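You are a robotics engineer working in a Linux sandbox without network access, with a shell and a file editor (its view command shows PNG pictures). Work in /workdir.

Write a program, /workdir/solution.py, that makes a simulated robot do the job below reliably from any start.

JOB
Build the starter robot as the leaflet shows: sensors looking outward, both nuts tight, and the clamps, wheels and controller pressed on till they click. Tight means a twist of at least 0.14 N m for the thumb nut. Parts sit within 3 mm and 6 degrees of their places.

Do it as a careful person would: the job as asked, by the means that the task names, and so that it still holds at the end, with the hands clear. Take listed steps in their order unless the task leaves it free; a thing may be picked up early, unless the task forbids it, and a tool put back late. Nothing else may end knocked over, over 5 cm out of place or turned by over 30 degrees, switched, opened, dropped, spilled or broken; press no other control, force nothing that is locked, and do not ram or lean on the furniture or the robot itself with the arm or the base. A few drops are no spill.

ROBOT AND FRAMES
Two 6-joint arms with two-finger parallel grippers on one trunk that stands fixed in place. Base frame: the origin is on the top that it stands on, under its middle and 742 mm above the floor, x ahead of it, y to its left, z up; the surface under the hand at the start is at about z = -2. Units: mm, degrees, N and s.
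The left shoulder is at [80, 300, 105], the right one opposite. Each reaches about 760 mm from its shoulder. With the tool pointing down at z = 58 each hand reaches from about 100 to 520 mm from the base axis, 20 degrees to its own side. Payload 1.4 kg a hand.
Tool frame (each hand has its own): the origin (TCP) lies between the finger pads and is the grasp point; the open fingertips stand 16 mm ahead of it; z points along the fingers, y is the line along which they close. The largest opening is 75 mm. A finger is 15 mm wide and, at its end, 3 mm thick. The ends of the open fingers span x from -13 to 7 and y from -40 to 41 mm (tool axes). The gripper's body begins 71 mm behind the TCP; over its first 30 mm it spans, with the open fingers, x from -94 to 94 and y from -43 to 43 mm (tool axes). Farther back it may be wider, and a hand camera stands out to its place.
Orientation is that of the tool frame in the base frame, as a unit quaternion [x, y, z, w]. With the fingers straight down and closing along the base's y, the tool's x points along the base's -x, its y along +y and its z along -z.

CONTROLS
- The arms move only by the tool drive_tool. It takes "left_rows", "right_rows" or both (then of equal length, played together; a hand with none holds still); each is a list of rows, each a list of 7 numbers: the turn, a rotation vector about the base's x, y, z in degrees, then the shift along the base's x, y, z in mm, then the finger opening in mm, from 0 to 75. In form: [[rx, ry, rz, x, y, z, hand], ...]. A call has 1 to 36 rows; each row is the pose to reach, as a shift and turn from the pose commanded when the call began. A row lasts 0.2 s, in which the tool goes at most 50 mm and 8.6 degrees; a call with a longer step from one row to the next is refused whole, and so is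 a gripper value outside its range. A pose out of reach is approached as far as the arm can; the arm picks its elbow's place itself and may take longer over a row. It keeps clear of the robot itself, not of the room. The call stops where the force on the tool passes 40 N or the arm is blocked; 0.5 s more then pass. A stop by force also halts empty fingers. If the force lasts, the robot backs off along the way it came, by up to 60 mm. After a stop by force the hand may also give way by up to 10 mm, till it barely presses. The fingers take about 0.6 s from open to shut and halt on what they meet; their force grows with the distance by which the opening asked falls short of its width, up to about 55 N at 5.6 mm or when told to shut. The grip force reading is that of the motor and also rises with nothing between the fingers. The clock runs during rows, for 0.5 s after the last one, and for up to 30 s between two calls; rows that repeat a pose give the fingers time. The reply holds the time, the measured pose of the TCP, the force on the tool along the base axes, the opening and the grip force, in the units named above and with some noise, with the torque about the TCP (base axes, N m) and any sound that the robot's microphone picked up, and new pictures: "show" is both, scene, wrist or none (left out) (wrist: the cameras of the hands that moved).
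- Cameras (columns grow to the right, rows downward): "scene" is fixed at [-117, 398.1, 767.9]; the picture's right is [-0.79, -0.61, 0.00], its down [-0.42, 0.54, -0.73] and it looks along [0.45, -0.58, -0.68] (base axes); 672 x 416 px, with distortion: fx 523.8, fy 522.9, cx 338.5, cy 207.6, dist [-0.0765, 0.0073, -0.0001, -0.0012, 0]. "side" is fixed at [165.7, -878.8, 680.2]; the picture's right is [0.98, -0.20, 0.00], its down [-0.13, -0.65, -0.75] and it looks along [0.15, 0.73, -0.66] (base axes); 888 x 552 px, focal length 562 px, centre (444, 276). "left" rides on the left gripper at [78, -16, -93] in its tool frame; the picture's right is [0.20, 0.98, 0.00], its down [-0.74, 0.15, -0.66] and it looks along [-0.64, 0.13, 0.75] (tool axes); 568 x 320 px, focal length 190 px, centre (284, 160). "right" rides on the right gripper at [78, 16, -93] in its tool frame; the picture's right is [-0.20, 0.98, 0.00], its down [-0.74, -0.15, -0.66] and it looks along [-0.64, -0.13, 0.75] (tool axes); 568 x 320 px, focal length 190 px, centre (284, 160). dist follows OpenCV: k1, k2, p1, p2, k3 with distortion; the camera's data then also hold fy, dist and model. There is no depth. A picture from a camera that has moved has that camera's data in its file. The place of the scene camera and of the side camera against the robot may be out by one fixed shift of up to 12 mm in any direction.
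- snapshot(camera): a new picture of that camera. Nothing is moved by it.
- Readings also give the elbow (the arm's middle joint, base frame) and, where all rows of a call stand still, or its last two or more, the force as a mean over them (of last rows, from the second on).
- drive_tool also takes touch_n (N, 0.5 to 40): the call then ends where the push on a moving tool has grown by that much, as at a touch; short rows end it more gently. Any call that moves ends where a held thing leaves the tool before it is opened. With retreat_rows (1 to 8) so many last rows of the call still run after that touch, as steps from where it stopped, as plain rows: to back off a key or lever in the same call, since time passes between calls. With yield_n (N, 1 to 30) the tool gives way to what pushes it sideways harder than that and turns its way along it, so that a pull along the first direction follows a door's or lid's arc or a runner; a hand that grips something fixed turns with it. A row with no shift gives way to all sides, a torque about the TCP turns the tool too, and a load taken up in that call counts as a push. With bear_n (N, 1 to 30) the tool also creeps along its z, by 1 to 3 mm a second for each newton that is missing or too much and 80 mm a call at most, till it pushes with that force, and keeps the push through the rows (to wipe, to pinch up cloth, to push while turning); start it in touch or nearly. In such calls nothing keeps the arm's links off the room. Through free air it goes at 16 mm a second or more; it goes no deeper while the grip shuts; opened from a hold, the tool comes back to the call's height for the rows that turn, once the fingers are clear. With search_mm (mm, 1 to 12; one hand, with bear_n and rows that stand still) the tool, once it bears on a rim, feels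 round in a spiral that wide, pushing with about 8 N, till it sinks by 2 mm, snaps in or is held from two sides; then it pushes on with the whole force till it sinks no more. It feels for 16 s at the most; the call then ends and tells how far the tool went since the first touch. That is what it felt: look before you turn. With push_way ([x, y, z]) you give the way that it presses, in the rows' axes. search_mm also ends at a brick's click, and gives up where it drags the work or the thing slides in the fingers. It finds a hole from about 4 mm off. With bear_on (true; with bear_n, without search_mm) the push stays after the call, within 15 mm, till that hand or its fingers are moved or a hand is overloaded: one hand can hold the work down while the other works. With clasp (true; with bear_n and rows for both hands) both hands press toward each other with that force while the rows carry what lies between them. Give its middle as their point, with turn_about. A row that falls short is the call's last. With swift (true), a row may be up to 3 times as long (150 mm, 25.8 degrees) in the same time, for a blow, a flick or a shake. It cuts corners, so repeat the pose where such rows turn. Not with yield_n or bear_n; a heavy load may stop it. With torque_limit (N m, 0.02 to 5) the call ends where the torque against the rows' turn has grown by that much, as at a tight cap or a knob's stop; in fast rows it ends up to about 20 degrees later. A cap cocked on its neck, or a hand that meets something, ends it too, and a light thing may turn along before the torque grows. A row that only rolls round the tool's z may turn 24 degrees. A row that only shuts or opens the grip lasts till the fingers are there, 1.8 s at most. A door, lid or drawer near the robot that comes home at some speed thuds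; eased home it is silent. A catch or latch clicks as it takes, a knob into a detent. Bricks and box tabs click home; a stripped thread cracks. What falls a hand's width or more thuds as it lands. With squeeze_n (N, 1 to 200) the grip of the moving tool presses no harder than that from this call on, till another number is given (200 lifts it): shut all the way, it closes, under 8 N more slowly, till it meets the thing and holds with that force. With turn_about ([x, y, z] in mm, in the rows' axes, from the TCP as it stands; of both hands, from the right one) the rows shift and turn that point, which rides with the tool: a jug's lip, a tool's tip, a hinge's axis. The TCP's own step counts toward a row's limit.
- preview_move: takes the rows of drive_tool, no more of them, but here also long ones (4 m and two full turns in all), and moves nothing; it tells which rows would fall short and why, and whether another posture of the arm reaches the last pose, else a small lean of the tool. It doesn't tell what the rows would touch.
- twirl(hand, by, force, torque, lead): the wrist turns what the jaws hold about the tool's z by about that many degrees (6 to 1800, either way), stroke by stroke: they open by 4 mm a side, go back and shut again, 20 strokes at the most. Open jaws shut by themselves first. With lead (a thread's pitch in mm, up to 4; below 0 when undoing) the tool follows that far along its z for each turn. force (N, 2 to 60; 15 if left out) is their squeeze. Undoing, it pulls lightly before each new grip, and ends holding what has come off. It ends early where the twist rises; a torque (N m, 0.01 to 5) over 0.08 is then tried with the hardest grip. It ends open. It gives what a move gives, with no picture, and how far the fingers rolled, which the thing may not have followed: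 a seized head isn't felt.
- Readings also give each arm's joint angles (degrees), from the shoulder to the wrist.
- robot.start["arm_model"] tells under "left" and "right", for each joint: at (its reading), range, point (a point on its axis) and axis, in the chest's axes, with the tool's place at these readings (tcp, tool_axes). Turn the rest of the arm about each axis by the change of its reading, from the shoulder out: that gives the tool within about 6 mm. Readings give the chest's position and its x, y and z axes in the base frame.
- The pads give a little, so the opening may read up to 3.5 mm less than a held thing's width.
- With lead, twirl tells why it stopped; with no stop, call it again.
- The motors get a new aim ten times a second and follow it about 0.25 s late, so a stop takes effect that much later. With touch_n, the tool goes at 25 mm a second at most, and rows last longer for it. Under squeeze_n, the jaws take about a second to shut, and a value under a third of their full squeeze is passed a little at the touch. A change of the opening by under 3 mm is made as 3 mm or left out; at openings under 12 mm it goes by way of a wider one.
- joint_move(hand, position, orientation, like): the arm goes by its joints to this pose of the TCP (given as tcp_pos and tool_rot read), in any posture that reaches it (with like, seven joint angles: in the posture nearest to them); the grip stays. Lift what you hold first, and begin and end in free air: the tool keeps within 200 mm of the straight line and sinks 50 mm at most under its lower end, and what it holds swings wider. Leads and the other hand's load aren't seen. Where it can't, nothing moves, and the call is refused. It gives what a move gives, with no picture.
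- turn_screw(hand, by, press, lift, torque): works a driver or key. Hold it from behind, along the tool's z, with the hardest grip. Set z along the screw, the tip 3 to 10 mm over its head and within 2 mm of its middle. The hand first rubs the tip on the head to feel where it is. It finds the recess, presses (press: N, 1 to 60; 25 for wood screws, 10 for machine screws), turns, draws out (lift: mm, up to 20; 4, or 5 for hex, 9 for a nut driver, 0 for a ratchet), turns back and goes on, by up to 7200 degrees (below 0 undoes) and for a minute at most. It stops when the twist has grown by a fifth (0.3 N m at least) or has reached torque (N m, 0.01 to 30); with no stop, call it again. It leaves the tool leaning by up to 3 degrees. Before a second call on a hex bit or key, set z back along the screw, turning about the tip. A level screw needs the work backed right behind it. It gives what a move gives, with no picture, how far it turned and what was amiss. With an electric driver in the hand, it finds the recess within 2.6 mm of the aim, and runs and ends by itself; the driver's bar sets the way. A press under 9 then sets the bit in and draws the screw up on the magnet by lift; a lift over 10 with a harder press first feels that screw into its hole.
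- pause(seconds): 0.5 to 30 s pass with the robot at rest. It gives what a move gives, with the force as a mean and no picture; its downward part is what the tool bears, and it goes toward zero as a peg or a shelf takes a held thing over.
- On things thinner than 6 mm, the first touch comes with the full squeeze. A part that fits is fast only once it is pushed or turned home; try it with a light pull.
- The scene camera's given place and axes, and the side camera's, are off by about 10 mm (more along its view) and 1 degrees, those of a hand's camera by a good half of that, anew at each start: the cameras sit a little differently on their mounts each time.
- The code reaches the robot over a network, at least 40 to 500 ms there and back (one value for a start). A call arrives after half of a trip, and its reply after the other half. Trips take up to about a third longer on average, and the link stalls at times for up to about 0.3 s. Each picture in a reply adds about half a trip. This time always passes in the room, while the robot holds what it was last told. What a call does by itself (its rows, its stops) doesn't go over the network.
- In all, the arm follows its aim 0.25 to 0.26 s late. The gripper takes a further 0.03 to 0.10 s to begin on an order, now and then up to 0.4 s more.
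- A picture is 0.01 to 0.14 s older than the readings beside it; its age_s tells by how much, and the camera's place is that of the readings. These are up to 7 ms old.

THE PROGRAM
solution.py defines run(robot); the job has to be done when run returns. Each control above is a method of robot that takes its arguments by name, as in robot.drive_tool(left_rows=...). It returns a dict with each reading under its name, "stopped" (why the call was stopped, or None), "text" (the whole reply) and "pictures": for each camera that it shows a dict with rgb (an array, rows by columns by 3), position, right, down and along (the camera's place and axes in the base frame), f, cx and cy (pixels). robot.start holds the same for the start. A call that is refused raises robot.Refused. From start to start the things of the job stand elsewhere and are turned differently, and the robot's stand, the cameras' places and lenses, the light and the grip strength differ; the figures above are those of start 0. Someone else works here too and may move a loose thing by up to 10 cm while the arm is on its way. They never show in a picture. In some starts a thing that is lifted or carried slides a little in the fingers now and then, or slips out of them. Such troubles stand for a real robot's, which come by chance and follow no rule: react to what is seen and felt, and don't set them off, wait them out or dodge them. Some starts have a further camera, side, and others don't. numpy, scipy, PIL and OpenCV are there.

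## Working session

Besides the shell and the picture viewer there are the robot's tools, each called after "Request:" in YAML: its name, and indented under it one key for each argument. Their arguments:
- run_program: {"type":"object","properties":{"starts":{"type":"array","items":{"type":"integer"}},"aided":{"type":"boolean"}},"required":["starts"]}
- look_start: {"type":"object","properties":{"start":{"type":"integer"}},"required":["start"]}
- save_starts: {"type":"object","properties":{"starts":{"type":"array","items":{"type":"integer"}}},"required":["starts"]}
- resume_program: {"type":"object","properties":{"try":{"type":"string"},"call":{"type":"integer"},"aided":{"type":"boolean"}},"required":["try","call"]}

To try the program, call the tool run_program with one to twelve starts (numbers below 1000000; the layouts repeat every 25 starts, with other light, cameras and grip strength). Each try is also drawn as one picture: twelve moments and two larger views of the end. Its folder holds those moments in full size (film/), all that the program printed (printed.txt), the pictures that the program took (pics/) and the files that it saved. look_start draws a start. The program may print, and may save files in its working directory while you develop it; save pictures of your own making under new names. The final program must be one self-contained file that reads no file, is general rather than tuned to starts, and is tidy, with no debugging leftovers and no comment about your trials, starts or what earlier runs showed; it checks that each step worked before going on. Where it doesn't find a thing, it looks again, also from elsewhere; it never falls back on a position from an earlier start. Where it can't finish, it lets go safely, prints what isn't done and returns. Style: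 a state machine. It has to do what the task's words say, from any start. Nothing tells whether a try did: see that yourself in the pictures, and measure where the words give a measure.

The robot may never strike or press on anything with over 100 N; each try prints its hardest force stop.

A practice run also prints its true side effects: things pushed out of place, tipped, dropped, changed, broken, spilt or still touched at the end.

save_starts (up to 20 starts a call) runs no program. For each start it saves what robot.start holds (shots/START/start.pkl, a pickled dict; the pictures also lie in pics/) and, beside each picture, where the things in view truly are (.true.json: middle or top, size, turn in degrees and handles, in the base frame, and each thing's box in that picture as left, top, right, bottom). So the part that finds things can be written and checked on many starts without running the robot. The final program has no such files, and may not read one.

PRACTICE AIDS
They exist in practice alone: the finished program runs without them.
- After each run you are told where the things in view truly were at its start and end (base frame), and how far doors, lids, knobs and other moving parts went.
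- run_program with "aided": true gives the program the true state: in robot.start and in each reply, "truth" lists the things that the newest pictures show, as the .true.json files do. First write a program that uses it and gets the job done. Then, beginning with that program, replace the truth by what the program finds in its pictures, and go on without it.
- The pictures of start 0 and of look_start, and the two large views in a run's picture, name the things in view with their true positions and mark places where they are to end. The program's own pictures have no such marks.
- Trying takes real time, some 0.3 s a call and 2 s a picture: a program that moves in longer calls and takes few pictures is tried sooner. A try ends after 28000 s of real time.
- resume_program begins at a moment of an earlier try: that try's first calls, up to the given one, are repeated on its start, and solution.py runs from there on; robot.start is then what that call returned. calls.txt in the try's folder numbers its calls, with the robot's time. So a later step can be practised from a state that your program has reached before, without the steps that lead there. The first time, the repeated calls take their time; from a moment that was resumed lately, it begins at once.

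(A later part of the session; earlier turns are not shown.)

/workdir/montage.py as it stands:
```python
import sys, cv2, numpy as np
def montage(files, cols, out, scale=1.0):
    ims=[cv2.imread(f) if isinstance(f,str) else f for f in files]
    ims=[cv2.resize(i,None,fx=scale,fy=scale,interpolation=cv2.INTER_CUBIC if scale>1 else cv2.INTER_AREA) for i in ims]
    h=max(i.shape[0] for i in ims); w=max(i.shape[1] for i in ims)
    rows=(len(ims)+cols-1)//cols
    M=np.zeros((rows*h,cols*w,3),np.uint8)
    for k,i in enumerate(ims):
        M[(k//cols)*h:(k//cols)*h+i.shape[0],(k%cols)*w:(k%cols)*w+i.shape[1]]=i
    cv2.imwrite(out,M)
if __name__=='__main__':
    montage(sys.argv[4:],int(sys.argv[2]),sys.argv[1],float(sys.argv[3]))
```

```bash
cd /workdir && ls && cat src/a_geometry.py src/b_solids.py
```

```text
ba.py
exp
montage.py
pics
runs
shots
solution.py
src
start0
t_c1.py
t_chas.py
t_fing.py
tl.py
import itertools
import re
from dataclasses import dataclass, field

import cv2
import numpy as np
from scipy import ndimage
from scipy.spatial import ConvexHull
from scipy.spatial.transform import Rotation

# ------------------------------------------------------------------ poses (4 x 4, mm and degrees)

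HANDS = ("left", "right")
RAD = np.pi / 180


def shift(x=0.0, y=0.0, z=0.0):
    pose = np.eye(4)
    pose[:3, 3] = x, y, z
    return pose


def turn(x=0.0, y=0.0, z=0.0):
    """The turn by a rotation vector."""
    pose = np.eye(4)
    pose[:3, :3] = cv2.Rodrigues(np.array([x, y, z], float) * RAD)[0]
    return pose


def inv(pose):
    out = np.eye(4)
    out[:3, :3] = pose[:3, :3].T
    out[:3, 3] = -pose[:3, :3].T @ pose[:3, 3]
    return out


def to_pose(step):
    """The pose for six numbers: a rotation vector, then a shift."""
    return shift(*step[3:]) @ turn(*step[:3])


def to_step(pose):
    return np.r_[Rotation.from_matrix(pose[:3, :3]).as_rotvec(degrees=True), pose[:3, 3]]


def carry(pose, points):
    return np.asarray(points, float) @ pose[:3, :3].T + pose[:3, 3]


def length(vector):
    return np.linalg.norm(vector, axis=-1)


def unit(vector):
    return np.asarray(vector, float) / np.maximum(length(vector), 1e-9)[..., None]


def wrap(angle):
    return (angle + 180) % 360 - 180


def yaw_of(pose):
    return np.arctan2(pose[1, 0], pose[0, 0]) / RAD


def between(a, b, share):
    """The pose that share of the way from a to b."""
    return a @ to_pose(to_step(inv(a) @ b) * share)


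DOWN = turn(y=180)

# ------------------------------------------------------------------ arm kinematics

BASE = {"left": np.array([60.0, 300.0, 105.0]), "right": np.array([60.0, -300.0, 105.0])}
LINKS = ((0, 0, 0), (20, 0, 0), (0, 0, 264), (-60, 0, 245), (0, 0, 74.05), (0, 0, 0))
AXES = (2, 1, 1, 1, 0, 2)
FLANGE = np.array([44.0, 0.0, 166.3])
LOWEST = np.array([-148.0, -88, 14, -88, -88, -118])
HIGHEST = np.array([148.0, 118, 175, 88, 88, 118])


def joint_frames(hand, joints):
    """The frames of the six joints and of the tool."""
    pose, frames = shift(*BASE[hand]), []
    for link, axis, angle in zip(LINKS, AXES, joints):
        pose = pose @ shift(*link) @ turn(*(np.eye(3)[axis] * angle))
        frames.append(pose)
    return frames + [pose @ shift(*FLANGE)]


def forward(hand, joints):
    return joint_frames(hand, joints)[-1]


def inverse(hand, pose):
    """The joint angles for a tool pose; beyond the reach the elbow's angle falls under its range."""
    wrist = pose[:3, 3] - pose[:3, :3] @ FLANGE - BASE[hand]
    swing = np.arctan2(wrist[1], wrist[0])
    axes = turn(z=-swing / RAD)[:3, :3] @ pose[:3, :3]
    pitch = np.arctan2(axes[0, 2], axes[2, 2]) % (2 * np.pi)
    side = -np.arcsin(np.clip(axes[1, 2], -1, 1))
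    roll = np.arctan2(axes[1, 0], axes[1, 1])
    out = np.hypot(wrist[0], wrist[1]) - LINKS[1][0] - LINKS[4][2] * np.sin(pitch)
    up = wrist[2] - LINKS[4][2] * np.cos(pitch)
    upper, fore = LINKS[2][2], np.hypot(LINKS[3][0], LINKS[3][2])
    cosine = (out ** 2 + up ** 2 - upper ** 2 - fore ** 2) / (2 * upper * fore)
    bend = np.arccos(np.clip(cosine, -1, 1))
    shoulder = np.arctan2(out, up) - np.arctan2(fore * np.sin(bend), upper + fore * np.cos(bend))
    elbow = bend - np.arctan2(LINKS[3][0], LINKS[3][2]) - max(cosine - 1, 0)
    return np.array([swing, shoulder, elbow, pitch - shoulder - elbow, side, roll]) / RAD


def joint_room(joints):
    """How many degrees the joint nearest to its end has left."""
    return min((joints - LOWEST).min(), (HIGHEST - joints).min())


# ------------------------------------------------------------------ solids made of convex pieces


def box(xs, ys, zs, colour):
    return prism([(xs[0], ys[0]), (xs[1], ys[0]), (xs[1], ys[1]), (xs[0], ys[1])], zs, colour)


def prism(outline, zs, colour):
    return np.array([[(x, y, z) for x, y in outline] for z in zs], float), colour


def rod(x, y, radius, zs, colour, sides=16):
    angles = np.arange(sides) * 2 * np.pi / sides
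    return prism(np.c_[x + radius * np.cos(angles), y + radius * np.sin(angles)], zs, colour)


def rim(half_x, half_y, wall, zs, colour):
    """Four walls round a rectangular pocket."""
    long = (-half_x - wall, half_x + wall)
    return ([box(long, (s * half_y, s * (half_y + wall)), zs, colour) for s in (-1, 1)] +
            [box((s * half_x, s * (half_x + wall)), (-half_y, half_y), zs, colour) for s in (-1, 1)])


def placed(pose, pieces):
    return [(carry(pose, rings), colour) for rings, colour in pieces]


class Solid:
    """A shape of convex pieces, each spanned between two rings of corners, with its faces and edges."""

    def __init__(self, pieces):
        self.pieces = pieces
        normals, offsets, colours, edges, pairs, self.first = [], [], [], [], [], [0]
        for (low, high), colour in pieces:
            count, first = len(low), self.first[-1]
            low_next, high_next = np.roll(low, -1, 0), np.roll(high, -1, 0)
            ways = unit(np.vstack([np.cross(high_next - low, high - low_next),
                                   np.cross(low, low_next).sum(0), np.cross(high, high_next).sum(0)]))
            middles = np.vstack([(low + low_next + high + high_next) / 4, low.mean(0), high.mean(0)])
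            ways *= np.sign(((middles - middles[-2:].mean(0)) * ways).sum(1))[:, None]
            sides = first + np.arange(count)
            normals.append(ways)
            offsets.append((ways * middles).sum(1))
            colours += [colour] * (count + 2)
            edges += [np.stack(ends, 1) for ends in ((low, low_next), (high, high_next), (low, high))]
            pairs += [np.c_[sides, np.full(count, first + count)], np.c_[sides, np.full(count, first + count + 1)],
                      np.c_[sides, np.roll(sides, 1)]]
            self.first.append(first + count + 2)
        self.normals, self.offsets, self.colours = np.vstack(normals), np.hstack(offsets), np.array(colours)
        self.edges, self.pairs = np.vstack(edges), np.vstack(pairs)
        self.sharp = (self.normals[self.pairs[:, 0]] * self.normals[self.pairs[:, 1]]).sum(1) < 0.6
        self.corners = np.vstack([rings.reshape(-1, 3) for rings, _ in pieces])
        self.first_corner = np.cumsum([0] + [rings.size // 3 for rings, _ in pieces[:-1]])
        self.low, self.high = self.corners.min(0), self.corners.max(0)
        self.middle = (self.low + self.high) / 2
        self.radius = length(self.corners - self.middle).max()

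    def cast(self, pose, rays):
        """For rays (x, y, 1) of a camera that sees the solid at pose: 1 / depth and the face met."""
        nearness, faces = np.zeros(len(rays)), np.zeros(len(rays), int)
        corners = carry(pose, self.corners)
        flat = corners[:, :2] / np.maximum(corners[:, 2:], 1e-3)
        some = np.flatnonzero(((rays[:, :2] > flat.min(0)) & (rays[:, :2] < flat.max(0))).all(1))
        if not len(some):
            return nearness, faces
        xs, ys = rays[some, 0], rays[some, 1]
        normals = self.normals @ pose[:3, :3].T
        offsets = self.offsets + normals @ pose[:3, 3] + 1e-9
        planes = normals / offsets[:, None]
        lows, highs = np.minimum.reduceat(flat, self.first_corner), np.maximum.reduceat(flat, self.first_corner)
        for first, last, low, high in zip(self.first, self.first[1:], lows, highs):
            inside = some[(xs > low[0]) & (xs < high[0]) & (ys > low[1]) & (ys < high[1])]
            front = offsets[first:last] < 0
            if len(inside) and front.any():
                meets = planes[first:last] @ rays[inside].T
                entry = meets[front].min(0)
                hit = entry > np.maximum(meets[~front].max(0), nearness[inside])
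                nearness[inside[hit]] = entry[hit]
                faces[inside[hit]] = first + np.flatnonzero(front)[meets[front][:, hit].argmin(0)]
        return nearness, faces

    def outline(self, pose, step):
        """Points every step (in ray units) on the edges that face the camera: their edge and share of it."""
        front = self.offsets + self.normals @ (pose[:3, :3].T @ pose[:3, 3]) < 0
        one, other = front[self.pairs].T
        ends = carry(pose, self.edges)
        shown = np.flatnonzero(((one != other) | (one & self.sharp)) & (ends[:, :, 2].min(1) > 5))
        flat = ends[shown, :, :2] / ends[shown, :, 2:]
        run = np.r_[0, np.cumsum(np.minimum(length(flat[:, 1] - flat[:, 0]), 3))]
        marks = np.arange(step / 2, run[-1], step)
        index = np.searchsorted(run, marks) - 1
        return shown[index], (marks - run[index]) / np.diff(run)[index]

    def on_edges(self, edges, shares):
        return self.edges[edges, 0] + shares[:, None] * (self.edges[edges, 1] - self.edges[edges, 0])
```

```bash
cd /workdir && cat src/d_picture.py tl.py ba.py
```

```text
# ------------------------------------------------------------------ matching solids with a picture

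OPPONENT = np.array([[1 / 3, 1 / 3, 1 / 3], [1, -1, 0], [0.5, 0.5, -1]], np.float32)


def tones(colours):
    """Log brightness, red against green and yellow against blue."""
    return np.log(colours + 0.06) @ OPPONENT.T


class Picture:
    """A hand camera's picture, scaled so that the table is about (1, 1, 1)."""

    def __init__(self, data, white):
        self.rgb = (data["rgb"] / white).astype(np.float32)
        self.f, self.centre = data["f"], np.array([data["cx"], data["cy"]]) - 0.5
        self.size = np.array(self.rgb.shape[1::-1])

    def project(self, points):
        return points[..., :2] / np.maximum(points[..., 2:], 1e-3) * self.f + self.centre

    def rays(self, pixels):
        return np.c_[(pixels - self.centre) / self.f, np.ones(len(pixels))]

    def holds(self, pixels, margin=2):
        return ((pixels > margin) & (pixels < self.size - 1 - margin)).all(-1)

    def sample(self, pixels):
        return cv2.remap(self.rgb, pixels.astype(np.float32), None, cv2.INTER_CUBIC, borderMode=cv2.BORDER_REPLICATE)


def render(scene, rays, up):
    """What the rays meet among (solid, pose) pairs: its index or -1, its depth and its shaded colour."""
    nearest, owner, colour = np.full(len(rays), 1e-4), np.full(len(rays), -1), np.ones((len(rays), 3))
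    for index, (solid, pose) in enumerate(scene):
        nearness, faces = solid.cast(pose, rays)
        hit = np.flatnonzero(nearness > nearest)
        light = 0.62 + solid.normals[faces[hit]] @ (pose[:3, :3].T @ (0.28 * up - (0, 0, 0.13)))
        nearest[hit], owner[hit], colour[hit] = nearness[hit], index, solid.colours[faces[hit]] * light[:, None]
    return owner, 1 / nearest, colour


class Match:
    """The edges that one solid of a scene should show, and the edges that the picture has near them."""

    PITCH = 0.5

    def __init__(self, picture, scene, index, up, reach, spacing=2.0):
        solid, pose = scene[index]
        self.picture, self.reach = picture, reach
        edges, shares = solid.outline(pose, spacing / picture.f)
        points = solid.on_edges(edges, shares)
        seen = carry(pose, points)
        pixels = picture.project(seen)
        along = unit(picture.project(carry(pose, solid.on_edges(edges, shares + 0.01))) - pixels)
        across = along[:, ::-1] * (1, -1)
        owner, depth, colour = render(scene, picture.rays(np.vstack([pixels + k * across for k in (-0.05, 0.05, -0.9, 0.9)])), up)
        owner, depth, colour = owner.reshape(4, -1), depth.reshape(4, -1), tones(colour).reshape(4, -1, 3)
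        contrast = (colour[3] - colour[2]) * (1, 2, 2)
        hidden = ((depth[2:] < seen[:, 2] - 4) & (owner[2:] != index)).any(0) | (depth[:2].min(0) < seen[:, 2] - 0.8)
        keep = ~hidden & picture.holds(pixels) & (length(contrast) > 0.1) & (length(colour[1] - colour[0]) > 0.05)
        self.count = int(keep.sum())
        self.edges, self.shares = edges[keep], shares[keep]
        self.points, self.pixels, self.across = points[keep], pixels[keep], across[keep]
        self.offsets, self.strengths = np.zeros((self.count, 1)), np.zeros((self.count, 1))
        self.trust = np.clip(length(contrast[keep]) / 0.8, 0.3, 1) * spacing / 2
        if self.count:
            self.find_edges(along[keep], contrast[keep])

    def find_edges(self, along, contrast):
        """The strongest steps of colour across each edge point, weighed by their likeness to the one expected."""
        steps = np.arange(-self.reach - 2, self.reach + 2.1, self.PITCH)
        line = self.pixels[:, None] + steps[:, None] * self.across[:, None]
        profile = np.maximum(sum(self.picture.sample(line + k * along[:, None]) for k in (-1, 0, 1)) / 3, 0)
        slope = length(profile[:, 4:-2] - profile[:, 2:-4])
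        tone = tones(profile)
        change = (tone[:, 7:-1] - tone[:, 1:-7]) * (1, 2, 2)
        before, here, after = slope[:, :-2], slope[:, 1:-1], slope[:, 2:]
        clear = (here / (0.03 + 0.05 * profile[:, 4:-4].mean(2))) ** 2
        expected = length(contrast)[:, None]
        agreement = (change * contrast[:, None]).sum(2) / expected / np.maximum(length(change), 0.4 * expected)
        doubt = np.clip(0.6 - 0.8 * expected, 0.03, 1)
        strength = clear / (1 + clear) * (doubt + (1 - doubt) * np.clip(agreement, 0, 1) ** 2)
        strength *= (here > before) & (here >= after)
        strength *= here / np.maximum(ndimage.maximum_filter1d(here * (strength > 0.3), 11, axis=1), here + 1e-6)
        places = steps[4:-4] + self.PITCH * (after - before) / np.maximum(2 * (2 * here - before - after), 1e-6)
        best = np.argsort(-strength, axis=1)[:, :2 + int(self.reach) // 2]
        self.offsets = np.clip(np.take_along_axis(places, best, 1), -self.reach, self.reach)
        self.strengths = np.take_along_axis(strength, best, 1)

    def moved(self, pose):
        """How far across itself each edge point lies with the solid at pose, and how that follows the pose."""
        seen = carry(pose, self.points)
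        moves = ((self.picture.project(seen) - self.pixels) * self.across).sum(1)
        pull = np.c_[self.across, -(self.across * seen[:, :2]).sum(1) / seen[:, 2]] * (self.picture.f / seen[:, 2:])
        pull = pull @ pose[:3, :3]
        return moves, np.c_[np.cross(self.points, pull) * RAD, pull]

    def pull(self, pose, blur):
        """The normal equations (6 x 6 and 6) for a step of the pose, in its own frame, toward the edges."""
        moves, slopes = self.moved(pose)
        misses = self.offsets - moves[:, None]
        shares = self.strengths * np.exp(-0.5 * (misses / blur) ** 2)
        shares *= (self.trust / (shares.sum(1) + 0.15) / (0.7 + blur ** 2))[:, None]
        return (slopes.T * shares.sum(1)) @ slopes, slopes.T @ (shares * misses).sum(1)

    def votes(self, moves, blur):
        """The summed support for each row of moves of the edge points."""
        steps = np.arange(-self.reach - 1, self.reach + 1.1, self.PITCH)
        table = (self.strengths[:, None] * np.exp(-0.5 * ((self.offsets[:, None] - steps[:, None]) / blur) ** 2)).max(2)
        table[:, [0, -1]] = 0
        cells = np.clip(np.rint((moves - steps[0]) / self.PITCH).astype(int), 0, len(steps) - 1)
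        return table[np.arange(self.count), cells] @ self.trust

    def support(self, pose, blur=0.8):
        """The share of the edges that the picture bears out with the solid at pose."""
        misses = self.offsets - self.moved(pose)[0][:, None]
        return (self.strengths * np.exp(-0.5 * (misses / blur) ** 2)).max(1) @ self.trust / (self.trust.sum() + 1)


import sys,glob,pickle,os
for f in sorted(glob.glob('/workdir/src/*.py')): exec(compile(open(f).read(),f,'exec'))
from montage import montage
np.set_printoptions(precision=2,suppress=True,linewidth=200)
def load(run):
    L=pickle.load(open(f'/workdir/runs/{run}/log.pkl','rb'))
    for d in L:
        for p in d['pictures'].values(): p['rgb']=cv2.imdecode(p['rgb'],1)
    return L
def campose(p):
    T=np.eye(4);T[:3,0]=p['right'];T[:3,1]=p['down'];T[:3,2]=p['along'];T[:3,3]=p['position']
    u,_,v=np.linalg.svd(T[:3,:3]);T[:3,:3]=u@v
    return T
def proj(p,X):
    c=carry(inv(campose(p)),X);return c[...,:2]/c[...,2:]*p['f']+[p['cx'],p['cy']]
def crop(im,c,r,s,g=1.0):
    M=np.array([[s,0,(r-c[0])*s],[0,s,(r-c[1])*s]],float)
    o=cv2.warpAffine(im,M,(int(2*r*s),int(2*r*s)),flags=cv2.INTER_CUBIC)
    return (255*(o[...,::-1]/255.)**g).astype(np.uint8)
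def rd(d,h):
    T=shift(*d[h+'_tcp_pos']); T[:3,:3]=Rotation.from_quat(d[h+'_tool_rot']).as_matrix(); return T
from tl import *
import inspect
def white(im):
    v=im[::2,::2].reshape(-1,3).astype(float); v=v[(v.max(1)-v.min(1)<.3*v.max(1))&(v.max(1)>45)]; v=v[v.sum(1)>np.percentile(v.sum(1),40)]; return np.median(v,0)
class Shape:
    def __init__(s,f,fixed=(),sig=3):
        s.f=f; s.p={k:float(v.default) for k,v in inspect.signature(f).parameters.items()}; s.free=[k for k in s.p if k not in fixed and fixed!='all']; s.p0=dict(s.p); s.sig=sig; s.build()
    def build(s):
        s.solid=Solid(s.f(**s.p)); s.d=[(Solid(s.f(**{**s.p,k:s.p[k]+.01})).edges-s.solid.edges)/.01 for k in s.free]
    def show(s): print(s.f.__name__,', '.join(f'{k}={v:.2f}' for k,v in s.p.items()))
def rows(m,T,blur,sh):
    moves,slopes=m.moved(T); misses=m.offsets-moves[:,None]
    w=m.strengths*np.exp(-.5*(misses/blur)**2); w*=(m.trust/(w.sum(1)+.15)/(.7+blur**2))[:,None]
    W=w.sum(1)+1e-12; r=(w*misses).sum(1)/W
    Js=np.array([((d[m.edges,0]*(1-m.shares[:,None])+d[m.edges,1]*m.shares[:,None])*slopes[:,3:]).sum(1) for d in sh.d]).reshape(len(sh.d),m.count).T
    return r,W,slopes,Js
def adj(L):
    Ri=L[:3,:3].T; t=L[:3,3]; A=np.zeros((6,6)); A[:3,:3]=Ri; A[3:,3:]=Ri
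    A[3:,:3]=-Ri@np.array([[0,-t[2],t[1]],[t[2],0,-t[0]],[-t[1],t[0],0]])*RAD
    return A
def ba(views,shapes,sched,geo=True):
    idx={};n=0
    for s in shapes: idx[s]=np.arange(n,n+len(s.free)); n+=len(s.free)
    for reach,blur in sched:
        HS=np.zeros((n,n));gS=np.zeros(n);keep=[]
        for v in views:
            ms=[]
            for pic,bodies in v['items']:
                scene=[(b[0].solid,v['T']@b[1]) for b in bodies]+v.get('occ',[])
                ms+=[(Match(pic,scene,i,v['up'],reach),b) for i,b in enumerate(bodies) if b[0] in idx]
            ms=[x for x in ms if x[0].count]
            for it in range(4):
                H=np.zeros((6+n,6+n));g=np.zeros(6+n)
                for m,(sh,Lc) in ms:
                    r,W,Jp,Js=rows(m,v['T']@Lc,blur,sh); J=np.c_[Jp@adj(Lc),Js]; ii=np.r_[:6,6+idx[sh]]
                    H[np.ix_(ii,ii)]+=(J.T*W)@J; g[ii]+=J.T@(W*r)
                v['H']=H[:6,:6].copy()
                if 'prior' in v:
                    A=adj(inv(v['T'])); e=to_step(v['prior'][0]@inv(v['T'])); w=v['prior'][1]
                    H[:6,:6]+=(A.T*w)@A; g[:6]+=A.T@(w*e)
                Hi=np.linalg.inv(H[:6,:6]+np.eye(6)*.01)
                if it<3: v['T']=v['T']@to_pose(Hi@g[:6])
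            HS+=H[6:,6:]-H[6:,:6]@Hi@H[:6,6:]; gS+=g[6:]-H[6:,:6]@Hi@g[:6]; keep.append((Hi,H,g))
            v['sup']=[m.support(v['T']@b[1]) for m,b in ms]; v['ms']=ms
        for s in shapes:
            HS[idx[s],idx[s]]+=1/s.sig**2; gS[idx[s]]+=np.array([s.p0[k]-s.p[k] for k in s.free])/s.sig**2
        d=np.linalg.solve(HS,gS)*geo
        for s in shapes:
            for k,x in zip(s.free,d[idx[s]]): s.p[k]+=x
            if geo: s.build()
        for v,(Hi,H,g) in zip(views,keep): v['T']=v['T']@to_pose(Hi@(g[:6]-H[:6,6:]@d))
def overlay(pic,mts,size=450,pad=8,box=None):
    P=[pic.project(carry(T,m.points)) for m,T in mts]; A=np.vstack(P) if box is None else box
    if not len(A): return np.zeros((size,size,3),np.uint8)
    c=(A.min(0)+A.max(0))/2; r=np.ptp(A,axis=0).max()/2+pad; s=size/2/r
    o=cv2.warpAffine(pic.rgb,np.array([[s,0,(r-c[0])*s],[0,s,(r-c[1])*s]]),(size,size),flags=cv2.INTER_CUBIC)
    o=(np.clip(o[...,::-1]/1.4,0,1)**.6*255).astype(np.uint8).copy()
    for (m,T),p in zip(mts,P):
        if not m.count: continue
        sup=(m.strengths*np.exp(-.5*((m.offsets-m.moved(T)[0][:,None])/.8)**2)).max(1)
        for u,w in zip(p,sup): cv2.circle(o,tuple(np.rint((u-c+r)*s*8).astype(int)),7,(0,255,0) if w>.3 else (0,0,255),-1,cv2.LINE_AA,3)
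    return o
MOUNT={'right':to_pose([-29.52,-36.26,96.78,76.88,15.91,-94.31]),'left':to_pose([-34.35,-27.96,74.66,77.02,-15.45,-93.04])}
```

```bash
cd /workdir && cat t_fing.py t_chas.py t_c1.py exp/base.py exp/orbit.py exp/low.py; ls runs
```

```text
from ba import *
DARK=(.33,.33,.35)
def finger(xf=1.92, zf=17.84, xb=-11.12, zb=18.28, xf3=11.17, xb3=-69.82, z1=-13.54, z2=-58.19, z3=-65.98, t0=3.40, t1=6.14, t2=19.18, t3=18.78, y0=0.70):
    def ring(z,t,zb_=None):
        zb_=z if zb_ is None else zb_
        f=xf+(xf3-xf)*(z-zf)/(z3-zf); b=xb+(xb3-xb)*(zb_-zb)/(z3-zb)
        return [(f,y0,z),(f,t,z),(b,t,zb_),(b,y0,zb_)]
    R=[ring(zf,t0,zb),ring(z1,t1),ring(z2,t2),ring(z3,t3)]
    return [(np.array(R[i:i+2]),DARK) for i in range(3)]
class Mirror: pass
F=Shape(finger,sig=10)
body=Shape(lambda:[box((-90,-8),(-48,48),(-100,-64),DARK)],'all')
slider=Shape(lambda:[box((-20,11),(-17,42),(-76,-64),DARK)],'all')
MIR=np.diag([1.,-1,1,1])
def item(p,gap,h): return (Picture(p,white(p['rgb'])),[(F,shift(y=gap/2)),(F,shift(y=-gap/2)@MIR),(body,np.eye(4)),(slider,shift(y=-gap/2) if h=='right' else shift(y=gap/2)@MIR)])
import ba as B
_adj=B.adj
def adjm(L):
    A=_adj(L); A[:3]*=np.linalg.det(L[:3,:3]); return A
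B.adj=adjm
views=[]
W=np.array([1/.5**2]*3+[1/3.**2]*2+[1/7**2])
for s in sorted(os.listdir('shots')):
    d=pickle.load(open(f'shots/{s}/start.pkl','rb'))
    for h in HANDS:
        p=d['pictures'][h]; views.append(dict(name=(s,h),T=inv(MOUNT[h]),prior=(inv(MOUNT[h]),W),up=campose(p)[2,:3],items=[item(p,d[h+'_finger_gap'],h)]))
for run in ('008_start0','008_start8','008_start12'):
    L=load(run)
    for h in HANDS:
        ds=[d for d in L if d['tag']=='fingers' and h in d['pictures']]
        views.append(dict(name=(run,h),T=inv(MOUNT[h]),prior=(inv(MOUNT[h]),W),up=campose(ds[0]['pictures'][h])[2,:3],items=[item(d['pictures'][h],d[h+'_finger_gap'],h) for d in ds]))
ba(views[:-6],[F],[(24,10),(20,8),(14,5),(10,3),(6,2)],geo=False)
for v in views[-6:]: v['T']=[u for u in views if u['name']==(v['name'][0][9:],v['name'][1])][0]['T']
ba(views,[F],[(8,2),(6,1.5),(4,1),(4,1),(3,.7),(3,.7),(3,.7)]); F.show()
E_=np.array([np.r_[to_step(inv(v['T'])@inv(MOUNT[v['name'][1]]))[:3],inv(v['T'])[:3,3]-MOUNT[v['name'][1]][:3,3]] for v in views])
for k in (0,1): print(E_[k::2].mean(0),E_[k::2].std(0))
print(np.sort(length(E_[:,3:])).round(1)[::6],np.sort(length(E_[:,:3])).round(1)[::6])
for v,e in zip(views,E_):
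    if v['name'][0] in('0','8','12') or len(v['items'])>1: print(v['name'],e,np.mean(v['sup']).round(2))
montage([overlay(v['items'][k][0],[(m,v['T']@b[1]) for m,b in v['ms'][2*k:2*k+2]],600) for v,k in ((views[-3],0),(views[-4],3))],2,'/tmp/m.png')
from ba import *
from t_c1 import fit
BLUE=(.25,.5,1.0);STEEL=(.8,.8,.85);DARK=(.33,.33,.35)
def chassis(w=46,a=-59.5,b=59.5,c=16,d=16,z=13,t=3,my=30,wi=8.5,wo=11.3,wh=8,x1=16.5,x2=32,x3=42.5,x4=45.3,eh=4,bx=5.5,by=11.3,bh=8,px=33,py=49,ph=36.4,pr=2.5,qx=25,qy=7,qh=28,qr=2.5,cy=-17,cx=22.5,cw=11.5,ct=2.3,ch=4,sy=-50.5,tx=32,ty=-41,ta=45,sx=7.5,sw=3,st=2.3,sh=7):
    P=[prism([(-w,b),(-w,a+c),(-w+d,a),(w-d,a),(w,a+c),(w,b)],(z-t,z),BLUE),box((-bx,bx),(my-by,my+by),(z,z+bh),BLUE)]
    for s in (-1,1):
        for k in (-1,1):
            P+=[box((s*bx,s*x1),(my+k*wi,my+k*wo),(z,z+wh),BLUE),box((s*x2,s*x4),(my+k*wi,my+k*wo),(z,z+wh),BLUE)]
        P+=[box((s*x3,s*x4),(my-wi,my+wi),(z,z+eh),BLUE),rod(s*px,py,pr,(z,z+ph),STEEL,10),rod(s*qx,qy,qr,(z,z+qh),STEEL,10)]
    P+=placed(shift(0,cy),rim(cx,cw,ct,(z,z+ch),BLUE))
    for T in (shift(0,sy),shift(tx,ty)@turn(z=ta),shift(-tx,ty)@turn(z=-ta)): P+=placed(T,rim(sx,sw,st,(z,z+sh),BLUE))
    return P
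if __name__=='__main__':
  S=Shape(chassis,('w','z'));views=[]
  for run in ('008_start8','008_start12','012_start8','008_start0'):
    L=load(run); t=L[0]['truth'][0]
    W=shift(*t['centre'][:2],t['foot_top_z'][0])@turn(z=t['yaw'])
    for d in L:
        if d['tag']=='robot chassis':
            for h,p in d['pictures'].items():
                pic=Picture(p,white(p['rgb'])); C=campose(p)
                best=None
                for yaw in (-5,0,5):
                    Tt=rd(d,h)@shift(x=-44); C2=Tt@turn(z=yaw)@inv(Tt)@C
                    T,m=fit(pic,S.solid,inv(C2)@W,C[2,:3])
                    if best is None or m.support(T)>best[0]: best=(m.support(T),T)
                print(run,round(best[0],2),end='; ')
                if best[0]>.3: views.append(dict(name=run,T=best[1],up=C[2,:3],items=[(pic,[(S,np.eye(4))])],C=C,W=W))
  ba(views,[S],[(6,1.5),(5,1.2),(4,1),(4,1),(3,.7),(3,.7),(3,.6),(3,.6),(3,.5),(3,.5)]); S.show()
  print(np.array([v['sup'][0] for v in views]))
  montage([overlay(v['items'][0][0],[(v['ms'][0][0],v['T'])],750,2)[::-1,::-1] for v in [v for v in views if v['name']=='012_start8'][0:5:4]],2,'/tmp/m.png')
from tl import *
BLUE=(.2,.45,.9)
def plate(w=46,a=-59.5,b=59.5,c=17,d=17,z=13,t=3):
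    return Solid([prism([(-w,b),(-w,a+c),(-w+d,a),(w-d,a),(w,a+c),(w,b)],(z-t,z),BLUE)])
def white(im):
    v=im.reshape(-1,3).astype(float); v=v[(v.max(1)-v.min(1)<.3*v.max(1))]; v=v[v.sum(1)>np.percentile(v.sum(1),40)]; return np.median(v,0)
def fit(pic,S,T,up,wide=True):
    if wide:
        m=Match(pic,[(S,T)],0,up,30)
        g=np.mgrid[-28:29:2,-28:29:2].reshape(2,-1).T
        b=g[m.votes(g@m.across.T,3).argmax()]
        T=shift(*(b*T[2,3]/pic.f))@T
    for reach,blurs in ((12,(5,4,3,3)),(5,(2,1.5,1,1)),(3,(.8,.6,.6))):
        m=Match(pic,[(S,T)],0,up,reach)
        for bl in blurs:
          for k in range(2):
            H,g=m.pull(T,bl); T=T@to_pose(np.linalg.solve(H+np.eye(6)*.02,g))
    return T,m
if __name__=='__main__':
  S=plate();out=[]
  for run in ('008_start8','008_start12'):
    L=load(run); t=L[0]['truth'][0]
    W=shift(*t['centre'][:2],t['foot_top_z'][0])@turn(z=t['yaw'])
    for d in L:
        if d['tag']=='robot chassis':
            for h,p in d['pictures'].items():
                pic=Picture(p,white(p['rgb'])); C=campose(p)
                T,m=fit(pic,S,inv(C)@W,C[2,:3])
                print(round(m.support(T),2),m.count,to_step(W@inv(T)@inv(C))[:3],(W@inv(T))[:3,3]-C[:3,3])
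                yy,xx=np.mgrid[65:-65:-1/7,-52:52:1/7]
                r=pic.sample(pic.project(carry(T,np.dstack([xx,yy,xx*0+13]))))
                r=(np.clip(r[...,::-1]/1.2,0,1)**.6*255).astype(np.uint8).copy()
                for x in range(-50,51,10):
                    for y in range(-60,61,10): cv2.circle(r,((x+52)*7,(65-y)*7),2 if x and y else 3,(0,0,255),-1)
                out.append(r)
  montage([out[i] for i in (3,8)],2,'/tmp/m.png')
import pickle, time
class Rig:
    def __init__(s, robot):
        s.r=robot; s.log=[]; s.last=robot.start; s.keep(robot.start,'start')
        s.cmd={h:s.read(h) for h in HANDS}; s.gap={h:75 for h in HANDS}
    def keep(s,r,tag=''):
        s.last=r
        d={k:v for k,v in r.items() if k!='pictures'}
        d['pictures']={c:{k:(cv2.imencode('.png',v)[1] if k=='rgb' else v) for k,v in p.items()} for c,p in r.get('pictures',{}).items()}
        d['cmd']=dict(getattr(s,'cmd',{})); d['tag']=tag; d['wall']=time.time()
        s.log.append(d); return r
    def save(s): pickle.dump(s.log,open('log.pkl','wb'))
    def read(s,h):
        T=shift(*s.last[h+'_tcp_pos']); T[:3,:3]=Rotation.from_quat(s.last[h+'_tool_rot']).as_matrix(); return T
    def jm(s,h,T):
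        r=s.r.joint_move(hand=h,position=T[:3,3].tolist(),orientation=Rotation.from_matrix(T[:3,:3]).as_quat().tolist())
        s.cmd[h]=T; return s.keep(r,'jm')
    def path(s,h,Ts,gap=None,show=None,rest=1,tag='',**kw):
        if gap is not None: s.gap[h]=gap
        P=[];a=s.cmd[h]
        for T in Ts:
            st=to_step(inv(a)@T); n=int(max(1,np.ceil(length(st[:3])/8),np.ceil(length(st[3:])/45)))
            P+=[between(a,T,(i+1)/n) for i in range(n)]; a=T
        P+=[a]*rest
        while P:
            c=s.cmd[h]; part,P=P[:36],P[36:]
            rows=[[*map(float,np.r_[to_step(T@inv(c))[:3],T[:3,3]-c[:3,3]]),float(s.gap[h])] for T in part]
            k=dict(kw)
            if show and not P: k['show']=show
            r=s.r.drive_tool(**{h+'_rows':rows},**k); s.cmd[h]=part[-1]; s.keep(r,tag)
            if r['stopped'] or 'out of reach' in r['text']: print(tag,'STOP',r['stopped'],[l for l in r['text'].split('\n') if 'reach' in l])
        return r
CAM={'right':np.array([[-.203,-.740,-.642,76.9],[.979,-.153,-.133,16],[0,-.655,.755,-94.3],[0,0,0,1]]),'left':np.array([[.203,-.740,-.642,77.05],[.979,.153,.133,-15.5],[0,-.655,.755,-93.1],[0,0,0,1]])}
def run(robot):
    g=Rig(robot)
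    truth=robot.start['truth']
    for h in HANDS:
        r=g.jm(h,shift(380,BASE[h][1],120)@DOWN); print(g.read(h).round(3), r['clock'])
    print(r['text'])
    z0=truth[0]['foot_top_z'][0]
    done=set()
    things=sorted(truth,key=lambda t:min(abs(length(np.array(t['centre'][:2])-BASE[h][:2])-300) for h in HANDS))
    if truth[0]['centre'][0]==287: things.append({'name':'controller','centre':[388,-165,5],'size':[30,30,12],'foot_top_z':[-2,12]})
    for t in things:
        if t['name'] in done: continue
        done.add(t['name'])
        c=np.array(t['centre']); h=min(HANDS,key=lambda h:length(c[:2]-BASE[h][:2]))
        o='left' if h=='right' else 'right'
        park=shift(330,BASE[o][1]*1.25,120)@DOWN
        if length(g.cmd[o][:3,3]-park[:3,3])>1: g.path(o,[park])
        az=np.degrees(np.arctan2(*(c-BASE[h])[1::-1]))
        big='chassis' in t['name']
        views=[]
        for k,yaw in enumerate((-100,-50,0,50,100)):
            for pitch in ((-12,22) if k%2 else (22,-12)):
                for sc in (1,.7,.4,0):
                    R=turn(z=az+yaw*(0.85+0.15*sc))@turn(y=pitch*sc)@DOWN
                    zz=z0+(82 if big else 75 if 'wheel' in t['name'] else 58)
                    T=shift(c[0],c[1],zz)@turn(z=az+yaw)@shift(x=5+pitch*sc*1.2)@turn(z=-az-yaw)@R
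                    for u in truth:
                        if length(np.array(u['centre'][:2])-T[:2,3])<55+max(u['size'])*.6: T[2,3]=max(T[2,3],u['foot_top_z'][1]+33)
                    if joint_room(inverse(h,T))>4: views.append(T); break
        if not views: continue
        up=lambda T,z: shift(T[0,3],T[1,3],z)@turn(z=yaw_of(T)+180)@DOWN
        a=inverse(h,g.cmd[h]); b=inverse(h,up(views[0],90))
        if joint_room(b)<1: print('skip',t['name']); continue
        g.path(h,[forward(h,a+(b-a)*k/8) for k in range(1,9)])
        for T in views: g.path(h,[T],show='wrist',tag=t['name'])
        T=up(T,90)
        if joint_room(inverse(h,T))>1: g.path(h,[T])
    for h in HANDS:
        g.path(h,[shift(330,BASE[h][1]*1.2,100)@DOWN])
        for gap in (75,60,45,30,15,0): g.path(h,[g.cmd[h]],gap=gap,show='wrist',rest=3,tag='fingers')
    g.save()
def run(robot):
    g=Rig(robot)
    g.jm('right',shift(290,-130,70)@turn(z=20)@DOWN)
    g.jm('left',shift(250,50,130)@turn(z=-75)@turn(y=-30)@DOWN)
    for yaw,gap in ((15,75),(-75,75),(15,20),(105,75),(140,75),(140,20)):
        g.path('right',[shift(290,-130,70)@turn(z=yaw)@DOWN],gap=gap,rest=3)
        g.keep(robot.snapshot(camera='left'),'grip')
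    g.jm('right',shift(300,-330,100)@DOWN)
    h='left'
    g.jm(h,shift(250,200,100)@turn(z=-30)@DOWN)
    def low(h,c,yaw,d,z=62,pitch=-38,tag='low'):
        T=shift(c[0],c[1],z)@turn(z=yaw)@shift(x=-d)@turn(y=pitch)@DOWN
        if joint_room(inverse(h,T))<3: print('no',c,yaw); return
        g.jm(h,shift(z=45)@T)
        g.path(h,[T],show='wrist',tag=tag); g.path(h,[shift(z=45)@T],show='wrist',tag=tag)
    for yaw in (-100,-70,-35,0,30): low(h,(294,136),yaw,30,70,tag='robot chassis')
    for yaw in (-40,10,50): low(h,(403,392),yaw,0,75,tag='deck board')
    for yaw in (-50,20,70): low(h,(313,367),yaw,5,62,tag='drive wheel')
    g.jm(h,shift(330,380,100)@DOWN)
    h='right'
    g.path(h,[g.cmd[h]],gap=75)
    for yaw in (10,60): low(h,(356,-43),yaw,-10,40,tag='thumb nut')
    for yaw in (-20,20,70): low(h,(354,-236),yaw,-10,48,tag='wall sensor')
    g.save()
002_start1
004_start0
008_start0
008_start12
008_start8
009_start0
010_start8
011_start8
012_start8
```

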